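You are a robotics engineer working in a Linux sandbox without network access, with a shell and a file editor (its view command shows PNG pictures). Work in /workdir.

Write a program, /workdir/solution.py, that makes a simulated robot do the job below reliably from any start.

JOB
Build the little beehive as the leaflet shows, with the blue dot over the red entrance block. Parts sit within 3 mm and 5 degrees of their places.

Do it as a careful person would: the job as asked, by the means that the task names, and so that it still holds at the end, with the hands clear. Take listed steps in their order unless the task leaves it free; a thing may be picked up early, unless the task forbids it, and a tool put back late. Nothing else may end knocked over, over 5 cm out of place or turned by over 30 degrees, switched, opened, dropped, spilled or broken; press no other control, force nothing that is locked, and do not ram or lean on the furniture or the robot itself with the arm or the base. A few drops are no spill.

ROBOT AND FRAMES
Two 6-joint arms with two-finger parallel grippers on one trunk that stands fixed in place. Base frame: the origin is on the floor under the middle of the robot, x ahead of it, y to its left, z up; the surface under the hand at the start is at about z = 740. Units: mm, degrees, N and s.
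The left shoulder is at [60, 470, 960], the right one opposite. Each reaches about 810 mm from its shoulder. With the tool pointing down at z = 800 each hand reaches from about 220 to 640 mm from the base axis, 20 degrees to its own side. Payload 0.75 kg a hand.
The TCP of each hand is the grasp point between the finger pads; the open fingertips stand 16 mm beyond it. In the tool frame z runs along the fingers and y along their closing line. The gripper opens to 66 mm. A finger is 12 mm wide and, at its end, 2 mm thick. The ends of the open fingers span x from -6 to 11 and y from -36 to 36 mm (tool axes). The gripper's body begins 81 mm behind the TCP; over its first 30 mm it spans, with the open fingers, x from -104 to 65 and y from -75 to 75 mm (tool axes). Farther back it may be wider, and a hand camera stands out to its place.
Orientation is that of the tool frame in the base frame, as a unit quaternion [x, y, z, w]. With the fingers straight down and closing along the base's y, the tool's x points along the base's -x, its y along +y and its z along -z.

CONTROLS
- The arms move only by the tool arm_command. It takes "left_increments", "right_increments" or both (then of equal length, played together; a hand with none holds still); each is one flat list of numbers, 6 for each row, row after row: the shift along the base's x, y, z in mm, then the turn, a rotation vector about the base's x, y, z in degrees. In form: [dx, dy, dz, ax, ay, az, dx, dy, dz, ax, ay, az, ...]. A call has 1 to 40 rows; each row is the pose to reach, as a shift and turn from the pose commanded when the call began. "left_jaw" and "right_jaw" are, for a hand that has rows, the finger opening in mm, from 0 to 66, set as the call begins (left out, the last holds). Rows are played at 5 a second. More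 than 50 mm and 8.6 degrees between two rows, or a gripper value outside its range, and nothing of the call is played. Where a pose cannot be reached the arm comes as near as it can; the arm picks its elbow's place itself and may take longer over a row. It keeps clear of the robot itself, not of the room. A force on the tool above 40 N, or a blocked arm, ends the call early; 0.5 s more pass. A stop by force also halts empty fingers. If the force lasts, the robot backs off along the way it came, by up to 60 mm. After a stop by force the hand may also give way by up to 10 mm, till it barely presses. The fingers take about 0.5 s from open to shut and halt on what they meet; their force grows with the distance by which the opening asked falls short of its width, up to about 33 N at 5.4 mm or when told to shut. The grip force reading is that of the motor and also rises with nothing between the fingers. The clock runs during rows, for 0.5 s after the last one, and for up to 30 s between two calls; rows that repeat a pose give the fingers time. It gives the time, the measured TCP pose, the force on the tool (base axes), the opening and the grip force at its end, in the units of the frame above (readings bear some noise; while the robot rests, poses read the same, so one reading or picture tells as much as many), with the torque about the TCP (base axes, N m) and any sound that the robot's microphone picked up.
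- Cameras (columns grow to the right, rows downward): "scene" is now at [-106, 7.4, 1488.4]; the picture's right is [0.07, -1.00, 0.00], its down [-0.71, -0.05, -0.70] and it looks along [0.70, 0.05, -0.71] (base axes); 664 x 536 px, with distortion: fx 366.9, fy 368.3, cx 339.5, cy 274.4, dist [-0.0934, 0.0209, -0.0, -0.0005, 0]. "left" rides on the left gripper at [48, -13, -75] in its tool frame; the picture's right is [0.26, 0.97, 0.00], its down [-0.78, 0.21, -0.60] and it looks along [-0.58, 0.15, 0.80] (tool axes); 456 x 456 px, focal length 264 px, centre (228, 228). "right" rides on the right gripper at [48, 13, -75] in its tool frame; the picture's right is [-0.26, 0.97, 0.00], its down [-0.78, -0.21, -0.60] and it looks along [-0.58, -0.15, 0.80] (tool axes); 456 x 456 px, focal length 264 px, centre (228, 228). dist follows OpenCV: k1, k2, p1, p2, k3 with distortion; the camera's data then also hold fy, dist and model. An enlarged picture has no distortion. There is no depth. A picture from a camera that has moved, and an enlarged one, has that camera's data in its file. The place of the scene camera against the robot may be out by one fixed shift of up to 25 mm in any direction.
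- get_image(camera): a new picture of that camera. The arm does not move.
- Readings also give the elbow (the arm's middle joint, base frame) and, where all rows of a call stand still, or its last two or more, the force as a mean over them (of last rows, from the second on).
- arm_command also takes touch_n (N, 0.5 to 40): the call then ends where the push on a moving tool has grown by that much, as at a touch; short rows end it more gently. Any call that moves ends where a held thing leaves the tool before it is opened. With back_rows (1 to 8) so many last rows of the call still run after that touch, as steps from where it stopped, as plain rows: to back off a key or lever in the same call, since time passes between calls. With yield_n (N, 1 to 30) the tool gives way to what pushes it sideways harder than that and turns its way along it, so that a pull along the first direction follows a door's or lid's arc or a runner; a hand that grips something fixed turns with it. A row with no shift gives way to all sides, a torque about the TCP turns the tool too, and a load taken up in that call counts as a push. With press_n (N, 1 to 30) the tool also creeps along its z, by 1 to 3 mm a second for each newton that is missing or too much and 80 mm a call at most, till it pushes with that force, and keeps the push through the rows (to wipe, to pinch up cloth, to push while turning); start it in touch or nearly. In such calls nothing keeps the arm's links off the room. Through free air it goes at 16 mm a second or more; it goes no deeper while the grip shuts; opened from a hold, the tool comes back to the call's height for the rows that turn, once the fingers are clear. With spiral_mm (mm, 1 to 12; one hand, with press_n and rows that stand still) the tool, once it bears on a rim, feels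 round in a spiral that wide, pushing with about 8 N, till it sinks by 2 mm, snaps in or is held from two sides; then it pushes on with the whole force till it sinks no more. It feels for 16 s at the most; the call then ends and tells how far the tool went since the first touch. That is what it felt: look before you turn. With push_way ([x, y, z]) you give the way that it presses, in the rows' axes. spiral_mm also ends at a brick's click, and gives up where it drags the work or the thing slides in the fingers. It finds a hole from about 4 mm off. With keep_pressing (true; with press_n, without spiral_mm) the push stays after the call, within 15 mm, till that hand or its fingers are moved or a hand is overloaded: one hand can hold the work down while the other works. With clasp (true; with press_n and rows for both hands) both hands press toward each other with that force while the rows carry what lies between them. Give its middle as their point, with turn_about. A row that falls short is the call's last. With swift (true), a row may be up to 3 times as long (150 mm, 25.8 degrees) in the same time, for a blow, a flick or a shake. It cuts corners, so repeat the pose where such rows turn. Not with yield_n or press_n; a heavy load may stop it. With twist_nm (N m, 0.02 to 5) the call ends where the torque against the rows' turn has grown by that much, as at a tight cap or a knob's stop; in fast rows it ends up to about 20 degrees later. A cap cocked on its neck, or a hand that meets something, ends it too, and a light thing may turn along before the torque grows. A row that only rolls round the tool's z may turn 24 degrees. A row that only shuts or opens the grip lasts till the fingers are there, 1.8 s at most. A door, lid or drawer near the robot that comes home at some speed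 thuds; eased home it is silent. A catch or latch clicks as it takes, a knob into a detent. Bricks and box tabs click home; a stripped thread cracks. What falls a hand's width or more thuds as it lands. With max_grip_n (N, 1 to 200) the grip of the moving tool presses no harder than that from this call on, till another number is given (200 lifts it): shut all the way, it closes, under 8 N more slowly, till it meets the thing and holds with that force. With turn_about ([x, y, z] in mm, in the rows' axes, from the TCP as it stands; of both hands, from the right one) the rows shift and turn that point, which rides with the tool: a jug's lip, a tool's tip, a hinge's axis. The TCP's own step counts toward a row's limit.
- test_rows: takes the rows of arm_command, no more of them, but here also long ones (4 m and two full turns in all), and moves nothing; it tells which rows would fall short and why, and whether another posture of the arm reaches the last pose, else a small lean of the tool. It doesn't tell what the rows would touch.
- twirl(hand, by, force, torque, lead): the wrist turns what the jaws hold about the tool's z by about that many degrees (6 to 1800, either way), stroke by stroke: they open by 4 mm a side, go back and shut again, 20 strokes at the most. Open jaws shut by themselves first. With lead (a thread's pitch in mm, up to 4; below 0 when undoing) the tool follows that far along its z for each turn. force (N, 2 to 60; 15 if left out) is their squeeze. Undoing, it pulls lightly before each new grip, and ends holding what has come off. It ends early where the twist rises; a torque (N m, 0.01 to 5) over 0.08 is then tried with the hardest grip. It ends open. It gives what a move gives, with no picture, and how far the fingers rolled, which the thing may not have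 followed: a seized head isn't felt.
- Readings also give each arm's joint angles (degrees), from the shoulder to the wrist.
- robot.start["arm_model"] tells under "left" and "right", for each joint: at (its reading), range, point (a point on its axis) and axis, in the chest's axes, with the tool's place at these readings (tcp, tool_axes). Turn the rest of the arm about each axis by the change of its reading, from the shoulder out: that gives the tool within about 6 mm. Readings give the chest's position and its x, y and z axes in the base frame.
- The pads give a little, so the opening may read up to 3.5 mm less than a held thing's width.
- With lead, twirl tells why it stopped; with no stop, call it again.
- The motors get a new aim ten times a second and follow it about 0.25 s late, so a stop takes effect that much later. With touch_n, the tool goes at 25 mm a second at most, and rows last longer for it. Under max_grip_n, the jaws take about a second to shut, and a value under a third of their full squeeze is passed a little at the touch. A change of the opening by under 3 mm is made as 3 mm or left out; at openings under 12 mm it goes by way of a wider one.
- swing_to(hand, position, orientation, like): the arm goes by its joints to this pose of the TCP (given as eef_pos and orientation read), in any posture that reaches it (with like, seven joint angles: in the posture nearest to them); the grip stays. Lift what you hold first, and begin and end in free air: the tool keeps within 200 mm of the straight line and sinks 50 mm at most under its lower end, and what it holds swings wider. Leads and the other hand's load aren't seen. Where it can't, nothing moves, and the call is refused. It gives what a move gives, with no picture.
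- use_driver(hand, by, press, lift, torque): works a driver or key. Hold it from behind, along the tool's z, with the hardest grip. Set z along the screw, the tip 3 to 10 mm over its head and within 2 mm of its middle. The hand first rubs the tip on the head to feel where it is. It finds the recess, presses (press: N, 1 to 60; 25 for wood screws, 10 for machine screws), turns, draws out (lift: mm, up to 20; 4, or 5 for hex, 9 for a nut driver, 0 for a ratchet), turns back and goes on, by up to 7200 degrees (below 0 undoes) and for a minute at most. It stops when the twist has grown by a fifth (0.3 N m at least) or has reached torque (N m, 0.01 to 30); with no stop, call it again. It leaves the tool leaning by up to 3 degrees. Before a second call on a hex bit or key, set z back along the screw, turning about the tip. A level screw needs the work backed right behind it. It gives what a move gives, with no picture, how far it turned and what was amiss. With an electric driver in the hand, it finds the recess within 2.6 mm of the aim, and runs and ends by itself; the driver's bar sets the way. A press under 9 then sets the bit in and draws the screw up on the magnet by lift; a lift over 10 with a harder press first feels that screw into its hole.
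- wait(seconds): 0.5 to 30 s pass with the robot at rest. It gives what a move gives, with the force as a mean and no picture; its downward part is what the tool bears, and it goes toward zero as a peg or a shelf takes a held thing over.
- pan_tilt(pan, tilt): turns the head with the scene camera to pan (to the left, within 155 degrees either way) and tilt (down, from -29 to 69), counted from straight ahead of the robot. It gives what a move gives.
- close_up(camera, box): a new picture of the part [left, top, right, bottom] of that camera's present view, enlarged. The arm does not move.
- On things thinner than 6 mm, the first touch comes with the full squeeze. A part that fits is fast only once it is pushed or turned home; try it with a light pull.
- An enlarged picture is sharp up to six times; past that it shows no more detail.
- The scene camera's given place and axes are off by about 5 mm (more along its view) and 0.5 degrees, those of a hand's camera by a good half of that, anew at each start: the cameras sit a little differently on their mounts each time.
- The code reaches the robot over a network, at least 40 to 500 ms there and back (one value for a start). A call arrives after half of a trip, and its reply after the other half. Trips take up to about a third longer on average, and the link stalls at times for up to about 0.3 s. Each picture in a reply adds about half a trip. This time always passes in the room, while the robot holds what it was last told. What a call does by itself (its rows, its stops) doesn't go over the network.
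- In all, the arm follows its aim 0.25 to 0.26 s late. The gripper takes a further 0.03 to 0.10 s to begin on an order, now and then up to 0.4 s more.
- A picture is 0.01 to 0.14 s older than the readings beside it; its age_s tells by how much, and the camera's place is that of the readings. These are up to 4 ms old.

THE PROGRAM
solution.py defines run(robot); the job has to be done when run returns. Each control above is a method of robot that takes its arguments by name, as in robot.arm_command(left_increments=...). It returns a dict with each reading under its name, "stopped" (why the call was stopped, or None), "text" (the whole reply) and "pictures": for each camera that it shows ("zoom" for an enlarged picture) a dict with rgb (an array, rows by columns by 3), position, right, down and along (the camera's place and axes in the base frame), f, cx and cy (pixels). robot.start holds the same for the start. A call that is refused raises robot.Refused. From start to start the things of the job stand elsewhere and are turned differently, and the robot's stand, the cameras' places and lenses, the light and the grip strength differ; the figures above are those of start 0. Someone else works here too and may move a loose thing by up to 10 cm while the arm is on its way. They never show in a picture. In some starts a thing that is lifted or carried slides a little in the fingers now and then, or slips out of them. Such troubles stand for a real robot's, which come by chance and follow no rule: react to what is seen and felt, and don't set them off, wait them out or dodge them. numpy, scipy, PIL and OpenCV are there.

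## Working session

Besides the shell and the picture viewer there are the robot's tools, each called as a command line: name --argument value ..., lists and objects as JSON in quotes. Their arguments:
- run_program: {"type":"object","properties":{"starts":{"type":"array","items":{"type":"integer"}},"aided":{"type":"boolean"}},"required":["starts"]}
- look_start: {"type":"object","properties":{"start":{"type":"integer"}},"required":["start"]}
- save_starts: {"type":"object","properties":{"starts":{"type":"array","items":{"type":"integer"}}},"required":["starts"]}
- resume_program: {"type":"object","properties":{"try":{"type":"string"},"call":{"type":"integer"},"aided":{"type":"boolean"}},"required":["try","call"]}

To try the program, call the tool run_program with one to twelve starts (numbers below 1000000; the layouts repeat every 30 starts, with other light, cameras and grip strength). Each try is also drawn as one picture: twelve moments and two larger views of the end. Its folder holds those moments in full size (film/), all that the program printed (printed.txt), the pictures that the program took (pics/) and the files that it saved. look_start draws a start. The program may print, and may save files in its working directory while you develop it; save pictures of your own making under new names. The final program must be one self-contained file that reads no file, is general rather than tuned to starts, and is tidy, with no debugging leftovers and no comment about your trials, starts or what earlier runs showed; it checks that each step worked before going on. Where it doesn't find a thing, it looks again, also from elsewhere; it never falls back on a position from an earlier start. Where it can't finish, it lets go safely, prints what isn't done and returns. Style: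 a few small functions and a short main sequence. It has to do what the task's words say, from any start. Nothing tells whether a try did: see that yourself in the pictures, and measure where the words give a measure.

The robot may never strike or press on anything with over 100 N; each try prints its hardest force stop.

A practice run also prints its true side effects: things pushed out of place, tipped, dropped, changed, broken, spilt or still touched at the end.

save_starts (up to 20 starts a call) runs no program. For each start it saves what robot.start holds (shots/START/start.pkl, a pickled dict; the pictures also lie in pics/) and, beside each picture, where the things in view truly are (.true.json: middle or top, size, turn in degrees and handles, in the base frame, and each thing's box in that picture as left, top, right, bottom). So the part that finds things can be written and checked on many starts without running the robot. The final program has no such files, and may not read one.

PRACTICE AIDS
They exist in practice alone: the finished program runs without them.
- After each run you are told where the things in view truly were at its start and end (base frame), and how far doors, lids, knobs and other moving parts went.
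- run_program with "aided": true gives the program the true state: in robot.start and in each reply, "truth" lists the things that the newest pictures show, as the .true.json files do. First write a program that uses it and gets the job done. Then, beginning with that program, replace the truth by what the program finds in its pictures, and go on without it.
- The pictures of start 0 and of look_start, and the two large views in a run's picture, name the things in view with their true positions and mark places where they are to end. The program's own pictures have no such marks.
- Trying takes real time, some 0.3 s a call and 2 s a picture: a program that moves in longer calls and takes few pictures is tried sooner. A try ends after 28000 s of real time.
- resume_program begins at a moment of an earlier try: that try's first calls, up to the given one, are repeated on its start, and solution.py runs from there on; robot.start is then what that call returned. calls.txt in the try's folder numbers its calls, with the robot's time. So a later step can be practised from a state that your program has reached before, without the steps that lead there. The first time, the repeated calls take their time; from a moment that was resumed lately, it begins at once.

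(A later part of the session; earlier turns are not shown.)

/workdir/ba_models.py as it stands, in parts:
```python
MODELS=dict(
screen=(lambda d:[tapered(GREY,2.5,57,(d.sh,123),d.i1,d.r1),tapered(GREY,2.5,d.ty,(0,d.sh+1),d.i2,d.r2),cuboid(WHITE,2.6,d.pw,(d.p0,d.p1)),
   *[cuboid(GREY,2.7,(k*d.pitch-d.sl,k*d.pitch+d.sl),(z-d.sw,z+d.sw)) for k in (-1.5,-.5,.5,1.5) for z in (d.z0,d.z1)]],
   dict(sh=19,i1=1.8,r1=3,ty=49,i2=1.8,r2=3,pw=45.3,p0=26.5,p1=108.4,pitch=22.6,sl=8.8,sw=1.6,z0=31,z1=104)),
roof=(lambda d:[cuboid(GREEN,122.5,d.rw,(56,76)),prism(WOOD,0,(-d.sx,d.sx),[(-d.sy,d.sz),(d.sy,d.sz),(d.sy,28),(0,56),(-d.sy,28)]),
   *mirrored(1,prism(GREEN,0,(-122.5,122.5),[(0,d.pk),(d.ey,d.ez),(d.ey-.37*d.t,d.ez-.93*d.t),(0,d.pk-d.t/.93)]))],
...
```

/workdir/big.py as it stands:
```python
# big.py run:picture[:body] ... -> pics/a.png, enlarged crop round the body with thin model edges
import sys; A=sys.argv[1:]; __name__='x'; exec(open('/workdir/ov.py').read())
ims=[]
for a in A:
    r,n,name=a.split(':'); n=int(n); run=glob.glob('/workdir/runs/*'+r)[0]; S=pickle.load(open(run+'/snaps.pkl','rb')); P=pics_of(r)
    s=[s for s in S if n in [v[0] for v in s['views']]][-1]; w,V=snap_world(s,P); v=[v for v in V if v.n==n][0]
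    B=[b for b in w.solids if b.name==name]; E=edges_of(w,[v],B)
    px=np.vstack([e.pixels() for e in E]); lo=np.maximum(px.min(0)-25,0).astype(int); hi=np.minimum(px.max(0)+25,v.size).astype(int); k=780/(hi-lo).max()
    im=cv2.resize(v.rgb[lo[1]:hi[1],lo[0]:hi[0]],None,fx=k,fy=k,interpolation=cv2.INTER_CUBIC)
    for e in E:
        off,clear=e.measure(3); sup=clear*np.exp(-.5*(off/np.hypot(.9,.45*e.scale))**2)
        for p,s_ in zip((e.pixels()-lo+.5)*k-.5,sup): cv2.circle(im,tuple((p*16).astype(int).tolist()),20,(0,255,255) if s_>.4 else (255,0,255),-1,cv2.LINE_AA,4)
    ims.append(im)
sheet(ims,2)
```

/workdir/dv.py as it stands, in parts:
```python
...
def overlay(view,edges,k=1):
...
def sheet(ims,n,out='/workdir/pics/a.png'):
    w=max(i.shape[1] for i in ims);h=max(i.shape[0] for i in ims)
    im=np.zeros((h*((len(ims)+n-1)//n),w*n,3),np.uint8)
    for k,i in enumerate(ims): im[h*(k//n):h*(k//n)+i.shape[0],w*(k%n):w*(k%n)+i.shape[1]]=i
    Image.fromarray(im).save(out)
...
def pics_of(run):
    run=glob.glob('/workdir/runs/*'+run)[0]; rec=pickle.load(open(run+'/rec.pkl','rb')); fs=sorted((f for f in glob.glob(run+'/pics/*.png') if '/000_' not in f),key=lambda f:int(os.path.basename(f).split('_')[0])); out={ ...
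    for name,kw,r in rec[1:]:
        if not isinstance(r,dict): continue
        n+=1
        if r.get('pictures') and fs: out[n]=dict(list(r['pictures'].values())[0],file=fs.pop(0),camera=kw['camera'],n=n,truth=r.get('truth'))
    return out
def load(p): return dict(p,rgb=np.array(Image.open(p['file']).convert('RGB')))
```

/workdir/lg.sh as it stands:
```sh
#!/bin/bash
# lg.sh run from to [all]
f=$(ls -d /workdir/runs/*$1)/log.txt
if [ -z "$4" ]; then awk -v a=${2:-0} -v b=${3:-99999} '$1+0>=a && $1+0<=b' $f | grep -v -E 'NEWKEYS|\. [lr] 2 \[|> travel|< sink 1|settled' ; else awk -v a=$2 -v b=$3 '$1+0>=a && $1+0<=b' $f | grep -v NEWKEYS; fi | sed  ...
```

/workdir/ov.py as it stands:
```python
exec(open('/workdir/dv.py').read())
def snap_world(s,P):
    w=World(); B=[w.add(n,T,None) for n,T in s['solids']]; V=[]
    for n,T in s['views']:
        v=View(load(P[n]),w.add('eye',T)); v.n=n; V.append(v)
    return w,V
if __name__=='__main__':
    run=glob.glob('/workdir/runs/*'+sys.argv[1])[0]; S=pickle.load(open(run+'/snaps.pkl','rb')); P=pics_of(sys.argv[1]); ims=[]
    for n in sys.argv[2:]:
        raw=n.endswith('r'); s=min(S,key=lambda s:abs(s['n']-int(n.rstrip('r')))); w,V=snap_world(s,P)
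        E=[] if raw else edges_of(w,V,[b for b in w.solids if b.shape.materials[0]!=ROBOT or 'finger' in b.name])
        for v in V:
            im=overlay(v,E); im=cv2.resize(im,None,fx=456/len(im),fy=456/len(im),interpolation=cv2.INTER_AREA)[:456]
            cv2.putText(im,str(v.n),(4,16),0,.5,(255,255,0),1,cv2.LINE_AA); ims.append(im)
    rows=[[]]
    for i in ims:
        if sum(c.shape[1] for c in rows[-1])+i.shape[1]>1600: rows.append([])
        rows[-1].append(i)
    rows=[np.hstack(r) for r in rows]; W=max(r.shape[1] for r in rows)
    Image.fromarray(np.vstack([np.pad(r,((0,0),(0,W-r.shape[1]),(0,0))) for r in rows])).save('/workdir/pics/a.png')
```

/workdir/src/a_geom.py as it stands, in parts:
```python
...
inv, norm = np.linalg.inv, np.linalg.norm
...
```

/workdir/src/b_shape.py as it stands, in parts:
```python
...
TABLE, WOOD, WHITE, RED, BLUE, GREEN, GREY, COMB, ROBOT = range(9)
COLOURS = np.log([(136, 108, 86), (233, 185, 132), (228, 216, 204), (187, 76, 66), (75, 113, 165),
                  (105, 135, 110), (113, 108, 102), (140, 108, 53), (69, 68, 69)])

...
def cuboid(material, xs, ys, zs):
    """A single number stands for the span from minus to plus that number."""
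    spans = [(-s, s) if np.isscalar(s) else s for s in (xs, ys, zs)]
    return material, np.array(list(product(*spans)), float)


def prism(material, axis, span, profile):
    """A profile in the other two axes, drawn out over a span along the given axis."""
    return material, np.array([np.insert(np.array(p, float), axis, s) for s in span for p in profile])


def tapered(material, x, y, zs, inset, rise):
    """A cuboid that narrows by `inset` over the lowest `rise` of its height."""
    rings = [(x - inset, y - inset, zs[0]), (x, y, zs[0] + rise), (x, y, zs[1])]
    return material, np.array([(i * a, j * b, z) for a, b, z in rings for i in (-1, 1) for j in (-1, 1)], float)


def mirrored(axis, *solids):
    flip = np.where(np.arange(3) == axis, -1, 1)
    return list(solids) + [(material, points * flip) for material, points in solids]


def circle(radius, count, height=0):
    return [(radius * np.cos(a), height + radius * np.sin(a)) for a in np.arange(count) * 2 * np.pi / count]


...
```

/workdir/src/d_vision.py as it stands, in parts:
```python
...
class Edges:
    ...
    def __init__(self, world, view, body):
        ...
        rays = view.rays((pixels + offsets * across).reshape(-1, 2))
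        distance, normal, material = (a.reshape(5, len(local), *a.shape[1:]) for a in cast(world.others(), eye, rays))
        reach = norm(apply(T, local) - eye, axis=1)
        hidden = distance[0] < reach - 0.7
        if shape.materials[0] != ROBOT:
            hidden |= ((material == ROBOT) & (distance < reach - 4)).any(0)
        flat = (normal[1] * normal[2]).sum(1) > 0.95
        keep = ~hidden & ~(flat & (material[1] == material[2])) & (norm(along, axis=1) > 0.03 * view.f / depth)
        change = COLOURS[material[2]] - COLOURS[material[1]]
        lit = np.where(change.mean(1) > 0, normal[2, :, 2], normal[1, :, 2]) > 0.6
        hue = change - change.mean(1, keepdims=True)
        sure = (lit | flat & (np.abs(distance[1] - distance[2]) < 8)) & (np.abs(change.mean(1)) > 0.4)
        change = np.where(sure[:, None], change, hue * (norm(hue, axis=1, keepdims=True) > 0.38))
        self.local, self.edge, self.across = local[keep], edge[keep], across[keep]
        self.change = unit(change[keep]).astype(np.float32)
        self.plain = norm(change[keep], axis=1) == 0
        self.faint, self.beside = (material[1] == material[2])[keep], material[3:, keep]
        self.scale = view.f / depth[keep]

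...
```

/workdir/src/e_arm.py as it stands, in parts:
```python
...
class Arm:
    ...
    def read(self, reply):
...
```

View /workdir/pics/a.png

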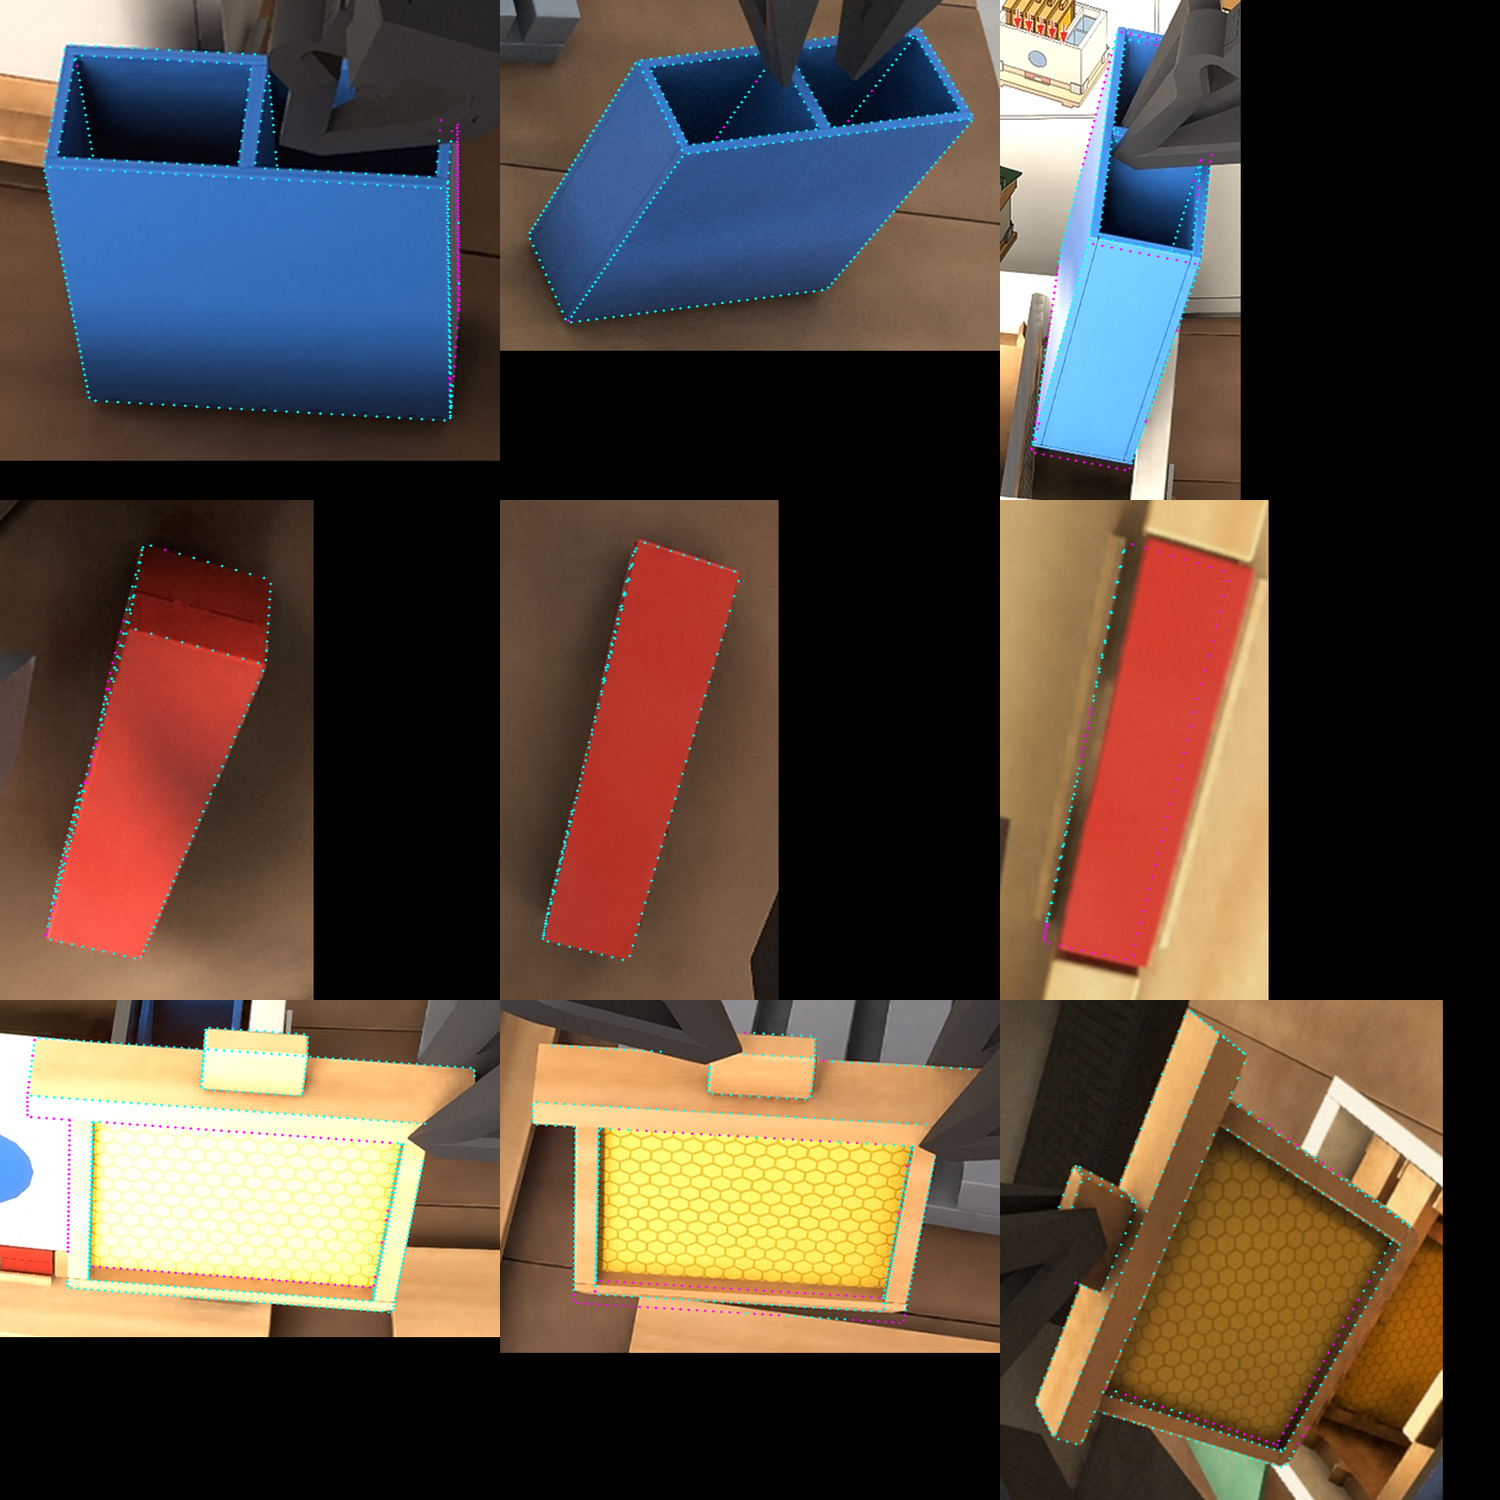

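```bash
cd /workdir && python - <<'E'
s=open('src/b_shape.py').read()
s=s.replace("(140, 108, 53), (69, 68, 69)","(205, 165, 60), (69, 68, 69)")
open('src/b_shape.py','w').write(s)
s=open('src/d_vision.py').read()
s=s.replace("""        sure = (lit | flat & (np.abs(distance[1] - distance[2]) < 8)) & (np.abs(change.mean(1)) > 0.4)
""","""        sure = np.abs(change.mean(1)) > np.where(lit, 0.4, np.where(flat, 1, np.inf))
""")
open('src/d_vision.py','w').write(s)
E
cat >> ba_models.py <<'E'
MODELS.update(
feeder=(lambda d:[*mirrored(0,cuboid(BLUE,(15,18),48,(d.z,114))),*mirrored(1,cuboid(BLUE,15,(45,48),(d.z,114))),cuboid(BLUE,15,2,(d.z,114)),tapered(BLUE,18,48,(0,d.z+1),d.i,d.z)],dict(z=4,i=2)),
frame=(lambda d:[cuboid(WOOD,10,56.5,(d.b0,d.b1)),cuboid(WOOD,d.tw,d.tl,(d.b1,102)),tapered(WOOD,6,46,(0,d.z1),d.i,d.r),*mirrored(1,cuboid(WOOD,6,(40,46),(d.z1,d.b0))),cuboid(COMB,d.cw,40,(d.z1,d.b0))],
   dict(b0=79,b1=87.2,tw=3.9,tl=12.7,z1=6.3,cw=1,i=2,r=4)),
block=(lambda d:[cuboid(RED,30,d.w,(d.nz,15.5)),*mirrored(0,prism(RED,0,(d.nx,30),[(-d.w,d.nz),(d.w,d.nz),(-d.w,d.r),(d.w,d.r),(d.i-d.w,0),(d.w-d.i,0)]))],dict(w=7.5,nz=8.5,nx=10,r=2,i=1)),
board=(lambda d:[cuboid(WOOD,d.bx,d.by,(d.z0,d.z1)),cuboid(WOOD,80,40,(0,d.z0)),prism(WOOD,2,(d.z1,28),circle(d.r,12))],dict(bx=107,by=65,z0=5,z1=9.7,r=12.1)),
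)
E
R="012_start0 012_start2 012_start14 012_start15"
(python ba.py block $R 012_start22| tail -2 > o1.txt;  python ba.py frame $R | tail -2 >> o1.txt) & (python ba.py feeder $R | tail -2 > o2.txt;python ba.py board $R | tail -2 >> o2.txt); wait; cat o1.txt o2.txt; ./lg.sh 012_start22 34 151 | grep -E 'track block|SINK|SEATED|CENTRE|choose_plan P|!|track floor' | cut -c1-220; python ov.py 012_start22 57 66
```

```text
3 0.64 w=7.46 nz=9.33 nx=10.06 r=0.89 i=3.32
sd [0.02 0.09 0.04 0.07 0.39]
3 0.626 b0=79.08 b1=87.28 tw=3.71 tl=12.80 z1=7.06 cw=1.08 i=2.12 r=4.25
sd [0.07 0.04 0.02 0.02 0.11 0.07 0.09 0.15]
3 0.685 z=3.54 i=3.73
sd [0.11 0.21]
3 0.847 bx=106.99 by=64.97 z0=5.02 z1=9.54 r=12.08
sd [0.07 0.05 0.12 0.09 0.03]
 34 122 < choose_plan P(0.3 V(left 0.1 G(15,[0. 0. 13.],tilt 10,side 0)) - V(left 0.2 G(15,[0. 0. 13.],tilt 10,side 0)) [453.2 85.8 763.9] [0. -0. -94.9]) cpu 3.8
 38 136 = track block 0.54 [0.5, 0.6] [351.1 123.3 740.1] [-0. -0. 44.9] d [-0. -0.1 0. -0. -0. -0.1] TRUE d=[-8.1 -14.3 0.2] yaw 44.0 tilt 0 z [740.0, 755.0]
 41 138 = track block 0.53 [0.51, 0.58] [351.1 123.3 740.1] [-0. -0. 44.9] d [-0. 0. 0. -0. -0. -0.] TRUE d=[-8.1 -14.3 0.2] yaw 44.0 tilt 0 z [740.0, 755.0]
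 54 167 = track floor 0.63 [0.69, 0.55, 0.64] [510.5 81. 740.1] [0. -0. -94.9] d [-0.2 -0. -0. 0. 0. 0.] TRUE d=[-9. -16.9 -6.6] yaw -96.0 tilt 0 z [740.0, 792.0]
 54 167 = track block 0.77 [0.79, 0.66, 0.78] [449.2 86.8 816.3] [-0.1 0.9 -95.] d [-0.6 -2.1 0.5 -0.3 0.9 -0.1] TRUE d=[-9.2 -15.7 -0.] yaw -96.0 tilt 1 z [816.0, 832.0]
 63 176 = track floor 0.64 [0.74, 0.59, 0.63] [510.5 81. 740.1] [0. -0. -94.9] d [0.1 0. -0. -0. 0. -0.] TRUE d=[-9. -16.9 -6.6] yaw -96.0 tilt 0 z [740.0, 792.0]
 63 176 = track block 0.72 [0.78, 0.67, 0.68] [452.8 85.4 788.4] [-0.1 -1. -95.3] d [-0.2 -0.1 -0.4 -0.1 -0.7 -0.1] TRUE d=[-8.8 -15.5 0.9] yaw -96.0 tilt 1 z [788.0, 805.0]
 70 186 SINK block True [0. 0.] from [-0.5 0.2 19.9 -0.1 0.1 0.2] to [0.3 -1. -0. -0. 0.1 0.1]
 75 190 = track floor 0.56 [0.31, 0.63, 0.62] [510.4 81.6 740.1] [0. -0. -95.] d [-0.6 -0.2 -0. -0. 0. -0.1] TRUE d=[-8.9 -16.5 -6.6] yaw -96.0 tilt 0 z [740.0, 792.0]
 75 190 = track block 0.40 [0.08, 0.61, 0.54] [450.8 85.4 765.3] [0.3 1.1 -94.9] d [-0. 0. 0.2 0.2 0.2 0.] TRUE d=[-6.7 -15.3 -1.] yaw -96.0 tilt 0 z [764.0, 779.0]
 75 190 SEATED block False [1.5 -2.2 1.4 0.3 1.1 0.1] TRUE d=[-6.7 -15.3 -1.] yaw -96.0 tilt 0 z [764.0, 779.0]
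 76 190 < choose_plan P(0.4 V(left 0.2 G(15,[0. 0. 13.],tilt 10,side 0)) - V(left 0.2 G(15,[0. 0. 13.],tilt 10,side 0)) [453.1 86.6 763.8] [0. -0. -95.]) cpu 4.2
 80 198 = track floor 0.55 [0.31, 0.62] [510.4 81.6 740.] [0. -0. -95.] d [-0. 0.1 -0. -0. 0. -0.] TRUE d=[-9. -16.5 -6.6] yaw -96.0 tilt 0 z [740.0, 792.0]
 80 198 = track block 0.40 [0.42, 0.46] [455.7 86.5 760.2] [2.3 0.6 -94.5] d [-1.4 4.7 -5.2 1.8 -0.5 0.4] TRUE d=[-11.4 -16.5 4.1] yaw -96.0 tilt 0 z [764.0, 779.0]
 83 202 = track floor 0.59 [0.49, 0.62] [510.4 81.5 740.] [0. -0. -95.] d [0. 0. -0. -0. 0. 0.] TRUE d=[-9. -16.5 -6.6] yaw -96.0 tilt 0 z [740.0, 792.0]
 83 202 = track block 0.48 [0.47, 0.47] [455.6 85.6 759.9] [1.6 0.2 -94.9] d [0.8 -0. -0.1 -0.3 -0.1 -0.1] TRUE d=[-11.4 -15.6 4.4] yaw -96.0 tilt 0 z [764.0, 779.0]
 93 219 = track floor 0.65 [0.6, 0.67, 0.65] [513.1 81.2 740.] [0. -0. -95.1] d [0.1 2.7 -0. 0. 0. -0.1] TRUE d=[-8.7 -16.1 -6.6] yaw -96.0 tilt 0 z [740.0, 792.0]
 93 219 = track block 0.71 [0.78, 0.45, 0.78] [450.2 88.7 831.5] [-3. -0.2 -96.3] d [-0.2 -1.6 17.1 -3.1 -0.6 -1.1] TRUE d=[-8.6 -15.7 -0.3] yaw -97.0 tilt 8 z [830.0, 848.0]
 98 225 = track floor 0.64 [0.71, 0.66, 0.62] [513.3 81.2 740.] [0. 0. -95.1] d [-0. 0.1 -0. -0. 0. -0.] TRUE d=[-8.8 -16.1 -6.6] yaw -96.0 tilt 0 z [740.0, 792.0]
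 98 225 = track block 0.70 [0.76, 0.54, 0.72] [456. 84.7 785.3] [-0.4 -0.4 -95.3] d [-0. -0.2 0. -0.5 -0.4 -0.2] TRUE d=[-9. -15.8 -0.1] yaw -96.0 tilt 5 z [785.0, 802.0]
 102 232 SINK block False [0. 0.] from [-0. -0.1 19.9 0.1 0. -0.2] to [1.1 -0.1 8.9 -0. -0.3 -0.1]
 106 233 = track floor 0.65 [0.73, 0.65, 0.62] [512.6 82.1 740.] [0. 0. -95.4] d [-0.8 -0.8 -0. 0. 0. -0.3] TRUE d=[-8.1 -16. -6.6] yaw -96.0 tilt 0 z [740.0, 792.0]
 106 233 = track block 0.67 [0.69, 0.55, 0.73] [454.3 88.2 777.2] [-0.6 0. -95.] d [-0.1 -0.3 -0.4 -0. -0.2 -0.2] TRUE d=[-9.4 -15.2 0.] yaw -95.0 tilt 4 z [777.0, 793.0]
 107 236 SINK block False [0. 0.] from [-0.7 -1.1 13.4 -0.6 0. 0.4] to [1.2 0.6 8.5 -0.1 -0.4 -0.3]
 109 239 SINK block False [0.8 0.8] from [-0.1 -1.8 14. -0.5 -0. -0.2] to [3. 3.1 8.6 0.2 -0.6 0.3]
 111 243 SINK block False [-0.8 -0.8] from [0.2 -1. 14.4 -0.3 -0. 0.] to [0.8 -0.4 11.5 -0.2 -0.3 -0.1]
 115 244 = track floor 0.64 [0.69, 0.66, 0.62] [514.1 81.6 740.] [0. 0. -95.5] d [0.3 1.5 -0. 0. -0. -0.2] TRUE d=[-8.6 -16.6 -6.5] yaw -96.0 tilt 0 z [740.0, 792.0]
 115 244 = track block 0.69 [0.69, 0.6, 0.75] [455.1 86.4 781.9] [-0.7 -0.9 -94.8] d [-0. -0.2 0.5 -0.3 -0.7 0.2] TRUE d=[-8.2 -15.6 0.4] yaw -95.0 tilt 3 z [781.0, 798.0]
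 117 249 SINK block False [0. 0.] from [0.9 -1.6 18.1 -0.7 -0.9 0.7] to [1.6 3.1 11. 0.5 -0.6 0.1]
 120 254 SINK block False [0.8 -0.8] from [-0.6 -0.6 17.4 -0.1 0. 0.2] to [2.1 0.3 8.8 0.1 -0.5 0.]
 123 258 SINK block False [-0.8 0.8] from [1.2 0.1 16.2 0.2 -0.2 0.] to [1.8 3.4 9. 0.4 -0.5 -0.]
 127 260 = track floor 0.64 [0.69, 0.66, 0.63] [516.6 80.4 740.] [0. 0. -95.6] d [0.9 2.6 0. 0. 0. -0.1] TRUE d=[-8.1 -16.5 -6.6] yaw -96.0 tilt 0 z [740.0, 792.0]
 127 260 = track block 0.67 [0.67, 0.57, 0.72] [456.9 86.8 777.9] [-0.3 -0. -95.4] d [-0.2 -0.2 -0.1 -0.1 -0. 0.] TRUE d=[-9. -15.8 0.4] yaw -95.0 tilt 2 z [778.0, 794.0]
 128 263 SINK block False [0. 0.] from [-0.5 -2.5 14.1 -0.3 -0. 0.2] to [3.7 3.5 9.1 0.5 -0.5 0.2]
 130 267 SINK block False [1.6 1.6] from [-0.5 -0. 14.3 -0.5 0.2 -0.2] to [3.5 4.3 9. 0.4 -0.4 0.4]
 133 271 SINK block False [-1.6 -1.6] from [0.7 -0.8 15.3 -0.4 -0.1 -0.2] to [0. 0.5 12. 0.4 -0.5 0.1]
 137 276 SINK block False [1.6 -1.6] from [1.7 -1.9 16.4 -0.2 -0.1 -0.2] to [2.2 -0.7 15. 0.3 -0.3 -0.3]
 144 285 SINK block False [-1.6 1.6] from [-1.9 1.8 18.9 0. -0. 0.1] to [1. 5.1 9. 0.9 -0.5 0.2]
 144 285 ! insert Trouble('the block does not go into its place')
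 144 285 ! place Trouble('the block does not go into its place')
 144 285 SEATED block False [1. 5. 9. 0.9 -0.5 0.2] TRUE d=[-16.2 -13.6 5.5] yaw -95.0 tilt 2 z [778.0, 794.0]
 148 303 ! clearing_plan Trouble('no hand can bring the block to its place')
 148 303 SEATED block False [-429. -216.4 323.8 0.1 11.6 -85.9] TRUE d=[-2.6 -13. -1.3] yaw 178.0 tilt 6 z [1085.0, 1104.0]
 149 303 ! clearing_plan Trouble('no hand can bring the block to its place')
 149 303 SEATED block False [-429. -216.4 323.8 0.1 11.6 -85.9] TRUE d=[-2.6 -13. -1.3] yaw 178.0 tilt 6 z [1085.0, 1104.0]
 150 303 ! clearing_plan Trouble('no hand can bring the block to its place')
 150 303 SEATED block False [-429. -216.4 323.8 0.1 11.6 -85.9] TRUE d=[-2.6 -13. -1.3] yaw 178.0 tilt 6 z [1085.0, 1104.0]
 151 303 ! clearing_plan Trouble('no hand can bring the block to its place')
 151 303 SEATED block False [-429. -216.4 323.8 0.1 11.6 -85.9] TRUE d=[-2.6 -13. -1.3] yaw 178.0 tilt 6 z [1085.0, 1104.0]
 151 303 ! fit_part Trouble('the block does not sit in its place')
```

```bash
cd /workdir && python ov.py 012_start22 75 80 93; ./lg.sh 012_start22 70 90 all | cut -c1-200 | grep -E '^ *[0-9]+ [0-9]+ \. '
```

```text
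 70 186 . l 7 [-2.2 -2.4 -12.5 0. -0. -0.3] at [443.6, 72.8, 789.2] F [-2.5, 2.8, 4.5] op 13.7 33.5 
 71 187 . l 3 [4.4 -0.3 11.1 -0.5 -0.7 0.7] {'left_jaw': 33.0} at [443.3, 73.7, 788.7] F [3.8, -3.8, -1.9] op 32.8 0.2 
 72 190 . l 9 [0.7 13.9 53.9 -0.1 -0.1 0.2] at [441.4, 84.9, 835.9] F [3.9, -4.2, -4.2] op 32.8 0.0 
 77 197 . l 2 [-4.4 -9.5 -7.8 1.3 0.1 -0.7] at [441.5, 78.6, 840.9] F [-9.3, 9.0, 1.1] op 32.8 0.1 
 78 198 . l 3 [2.2 1.3 6.4 -0.6 -0.6 0.1] {'left_jaw': 33.0} at [442.0, 78.5, 841.2] F [1.7, -2.2, -1.2] op 32.8 0.1 
 81 202 . l 8 [-0.1 -1.2 -43.9 0.5 -0.9 0.7] at [446.0, 76.6, 806.6] F [1.2, -0.2, 2.2] op 32.8 0.1 
 84 205 . l 6 [6.2 -5.4 -17.6 -0.9 0.2 -0.3] at [446.8, 72.1, 785.6] F [-8.2, 7.5, 2.9] op 32.8 0.0 
 85 206 . l 2 [-2.8 3. -2.9 0.7 0.7 0.2] at [446.3, 72.3, 785.2] F [-0.3, 0.7, 2.1] op 32.8 0.1 
 86 207 . l 3 [2.1 -2.3 8.2 -0.8 -0.7 -0.1] {'left_jaw': 0.0} at [444.8, 70.6, 787.6] F [-3.2, 2.3, 1.8] op 11.3 32.9 
 87 208 . l 4 [0.8 -3.8 22.4 -0.8 -0.5 0.1] at [444.0, 70.7, 797.2] F [0.1, 1.1, -5.4] op 11.3 32.7 
 88 211 . l 11 [-2.1 1.3 45.2 -0.1 0.1 -0.3] at [443.8, 69.9, 844.0] F [3.7, -3.4, -4.3] op 11.3 32.6 
 89 218 . r 24 [55.6 -201.1 55.5 14.4 75.3 -43.9] at [489.5, -312.2, 998.3] F [9.5, 0.1, -2.7] op 65.9 0.0 
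 90 219 . l 2 [-1.5 5. -16.4 1.1 2.8 -0.6] at [441.1, 73.2, 842.4] F [-9.2, 7.9, 1.3] op 11.3 33.4 
```

View /workdir/pics/a.png

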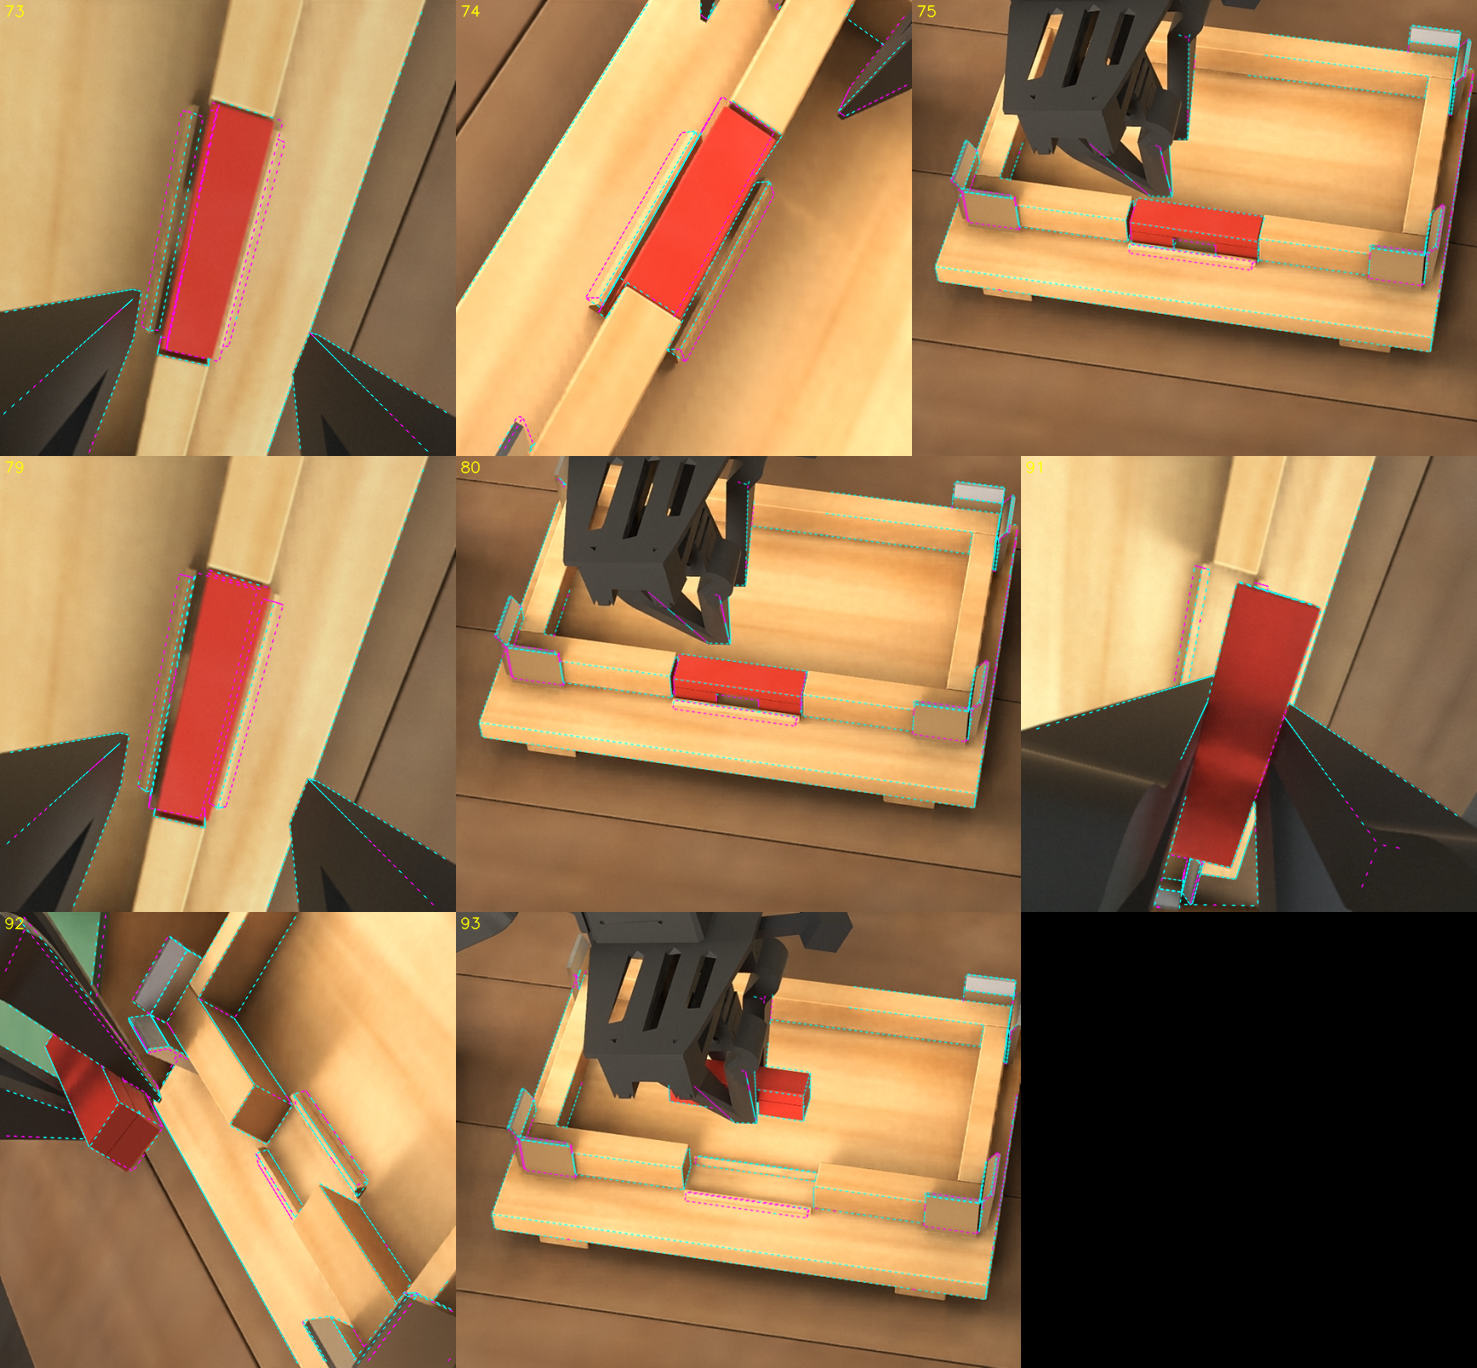

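```bash
cd /workdir && cat > t1.py <<'E'
__name__='x'; exec(open('/workdir/ov.py').read())
P=pics_of('012_start22'); ims=[]
for n,b in ((92,(170,130,400,360)),(74,(90,150,320,380)),(62,(100,100,400,400)),(92,(60,10,220,170))):
    im=load(P[n])['rgb'][b[1]:b[3],b[0]:b[2]]; ims.append(cv2.resize(im,(690,690),interpolation=cv2.INTER_CUBIC))
sheet(ims,2)
E
python t1.py
```

```text
(no output)
```

View /workdir/pics/a.png

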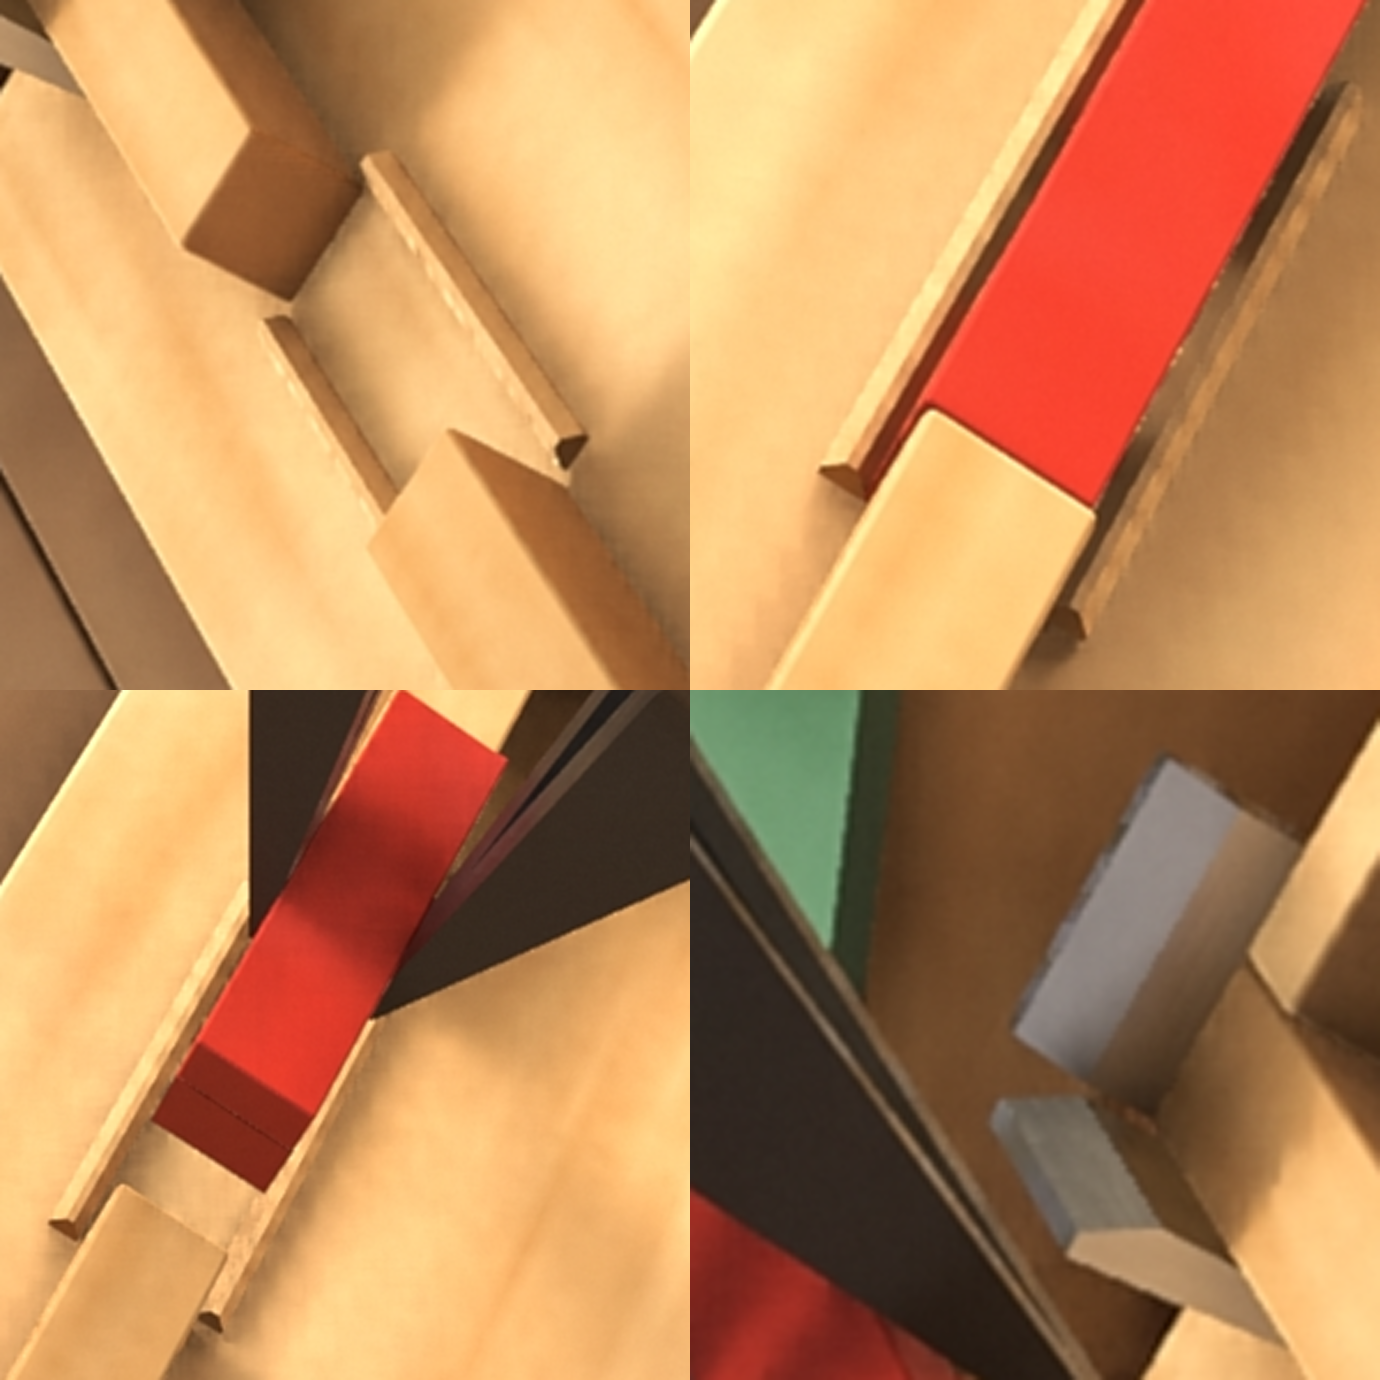

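```bash
cd /workdir
python - <<'E'
s=open('src/d_vision.py').read()
a=s.index("        change = COLOURS[material[2]]"); b=s.index("        self.local, self.edge, self.across")
s=s[:a]+"""        change = COLOURS[material[2]] - COLOURS[material[1]]
        lit = np.where(change.mean(1) > 0, normal[2, :, 2], normal[1, :, 2]) > 0.6
        sure = np.abs(change.mean(1)) > np.where(lit, 0.4, np.where(flat, 1, np.inf))
        hue = change - change.mean(1, keepdims=True)
        tinted = norm(hue, axis=1) > 0.38
        change = np.where(tinted[:, None], hue, change * sure[:, None])
"""+s[b:]
s=s.replace("""        self.plain = norm(change[keep], axis=1) == 0
""","""        self.plain, self.tinted = ~(sure | tinted)[keep], tinted[keep]
""")
open('src/d_vision.py','w').write(s)
E
cat > t1.py <<'E'
exec(open('/workdir/dv.py').read())
N='TABLE WOOD WHITE RED BLUE GREEN GREY COMB ROBOT'.split()
for i in range(9):
    print(N[i].ljust(6),' '.join(f'{norm((COLOURS[i]-COLOURS[j])-(COLOURS[i]-COLOURS[j]).mean()):.2f}/{(COLOURS[i]-COLOURS[j]).mean():+.1f}' for j in range(9)))
E
python t1.py; sed -n 1,110p src/d_vision.py | grep -n -A12 'def gradient\|def agreement'
```

```text
TABLE  0.00/+0.0 0.09/-0.5 0.25/-0.7 0.52/+0.1 0.88/-0.0 0.40/-0.1 0.25/+0.0 0.63/-0.2 0.32/+0.5
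WOOD   0.09/+0.5 0.00/+0.0 0.33/-0.2 0.49/+0.6 0.96/+0.5 0.46/+0.4 0.33/+0.5 0.54/+0.3 0.41/+1.0
WHITE  0.25/+0.7 0.33/+0.2 0.00/+0.0 0.73/+0.8 0.64/+0.7 0.22/+0.6 0.01/+0.7 0.85/+0.5 0.08/+1.1
RED    0.52/-0.1 0.49/-0.6 0.73/-0.8 0.00/+0.0 1.33/-0.1 0.92/-0.2 0.73/-0.1 0.65/-0.3 0.79/+0.4
BLUE   0.88/+0.0 0.96/-0.5 0.64/-0.7 1.33/+0.1 0.00/+0.0 0.55/-0.0 0.63/+0.0 1.46/-0.1 0.56/+0.5
GREEN  0.40/+0.1 0.46/-0.4 0.22/-0.6 0.92/+0.2 0.55/+0.0 0.00/+0.0 0.21/+0.1 0.91/-0.1 0.20/+0.5
GREY   0.25/-0.0 0.33/-0.5 0.01/-0.7 0.73/+0.1 0.63/-0.0 0.21/-0.1 0.00/+0.0 0.86/-0.2 0.07/+0.4
COMB   0.63/+0.2 0.54/-0.3 0.85/-0.5 0.65/+0.3 1.46/+0.1 0.91/+0.1 0.86/+0.2 0.00/+0.0 0.93/+0.6
ROBOT  0.32/-0.5 0.41/-1.0 0.08/-1.1 0.79/-0.4 0.56/-0.5 0.20/-0.5 0.07/-0.4 0.93/-0.6 0.00/+0.0
24:    def gradient(self, scale):
25-        """Steps of colour to the right and downward at this scale, and their squared size."""
26-        if scale not in self.gradients:
27-            image = cv2.GaussianBlur(np.log(self.rgb.astype(np.float32) + 20), (0, 0), scale)
28-            gx, gy = (cv2.Sobel(image, -1, k, 1 - k, scale=0.3 * scale) for k in (1, 0))
29-            self.gradients = {scale: (gx, gy, (gx ** 2 + gy ** 2) @ np.ones(3, np.float32))}
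30-        return self.gradients[scale]
31-
32-
33-def lookup(image, pixels):
34-    flat = pixels.reshape(len(pixels), -1, 2).astype(np.float32)
35-    values = cv2.remap(image, flat, None, cv2.INTER_LINEAR, borderMode=cv2.BORDER_REPLICATE)
36-    return values.reshape(pixels.shape[:-1] + image.shape[2:])
```

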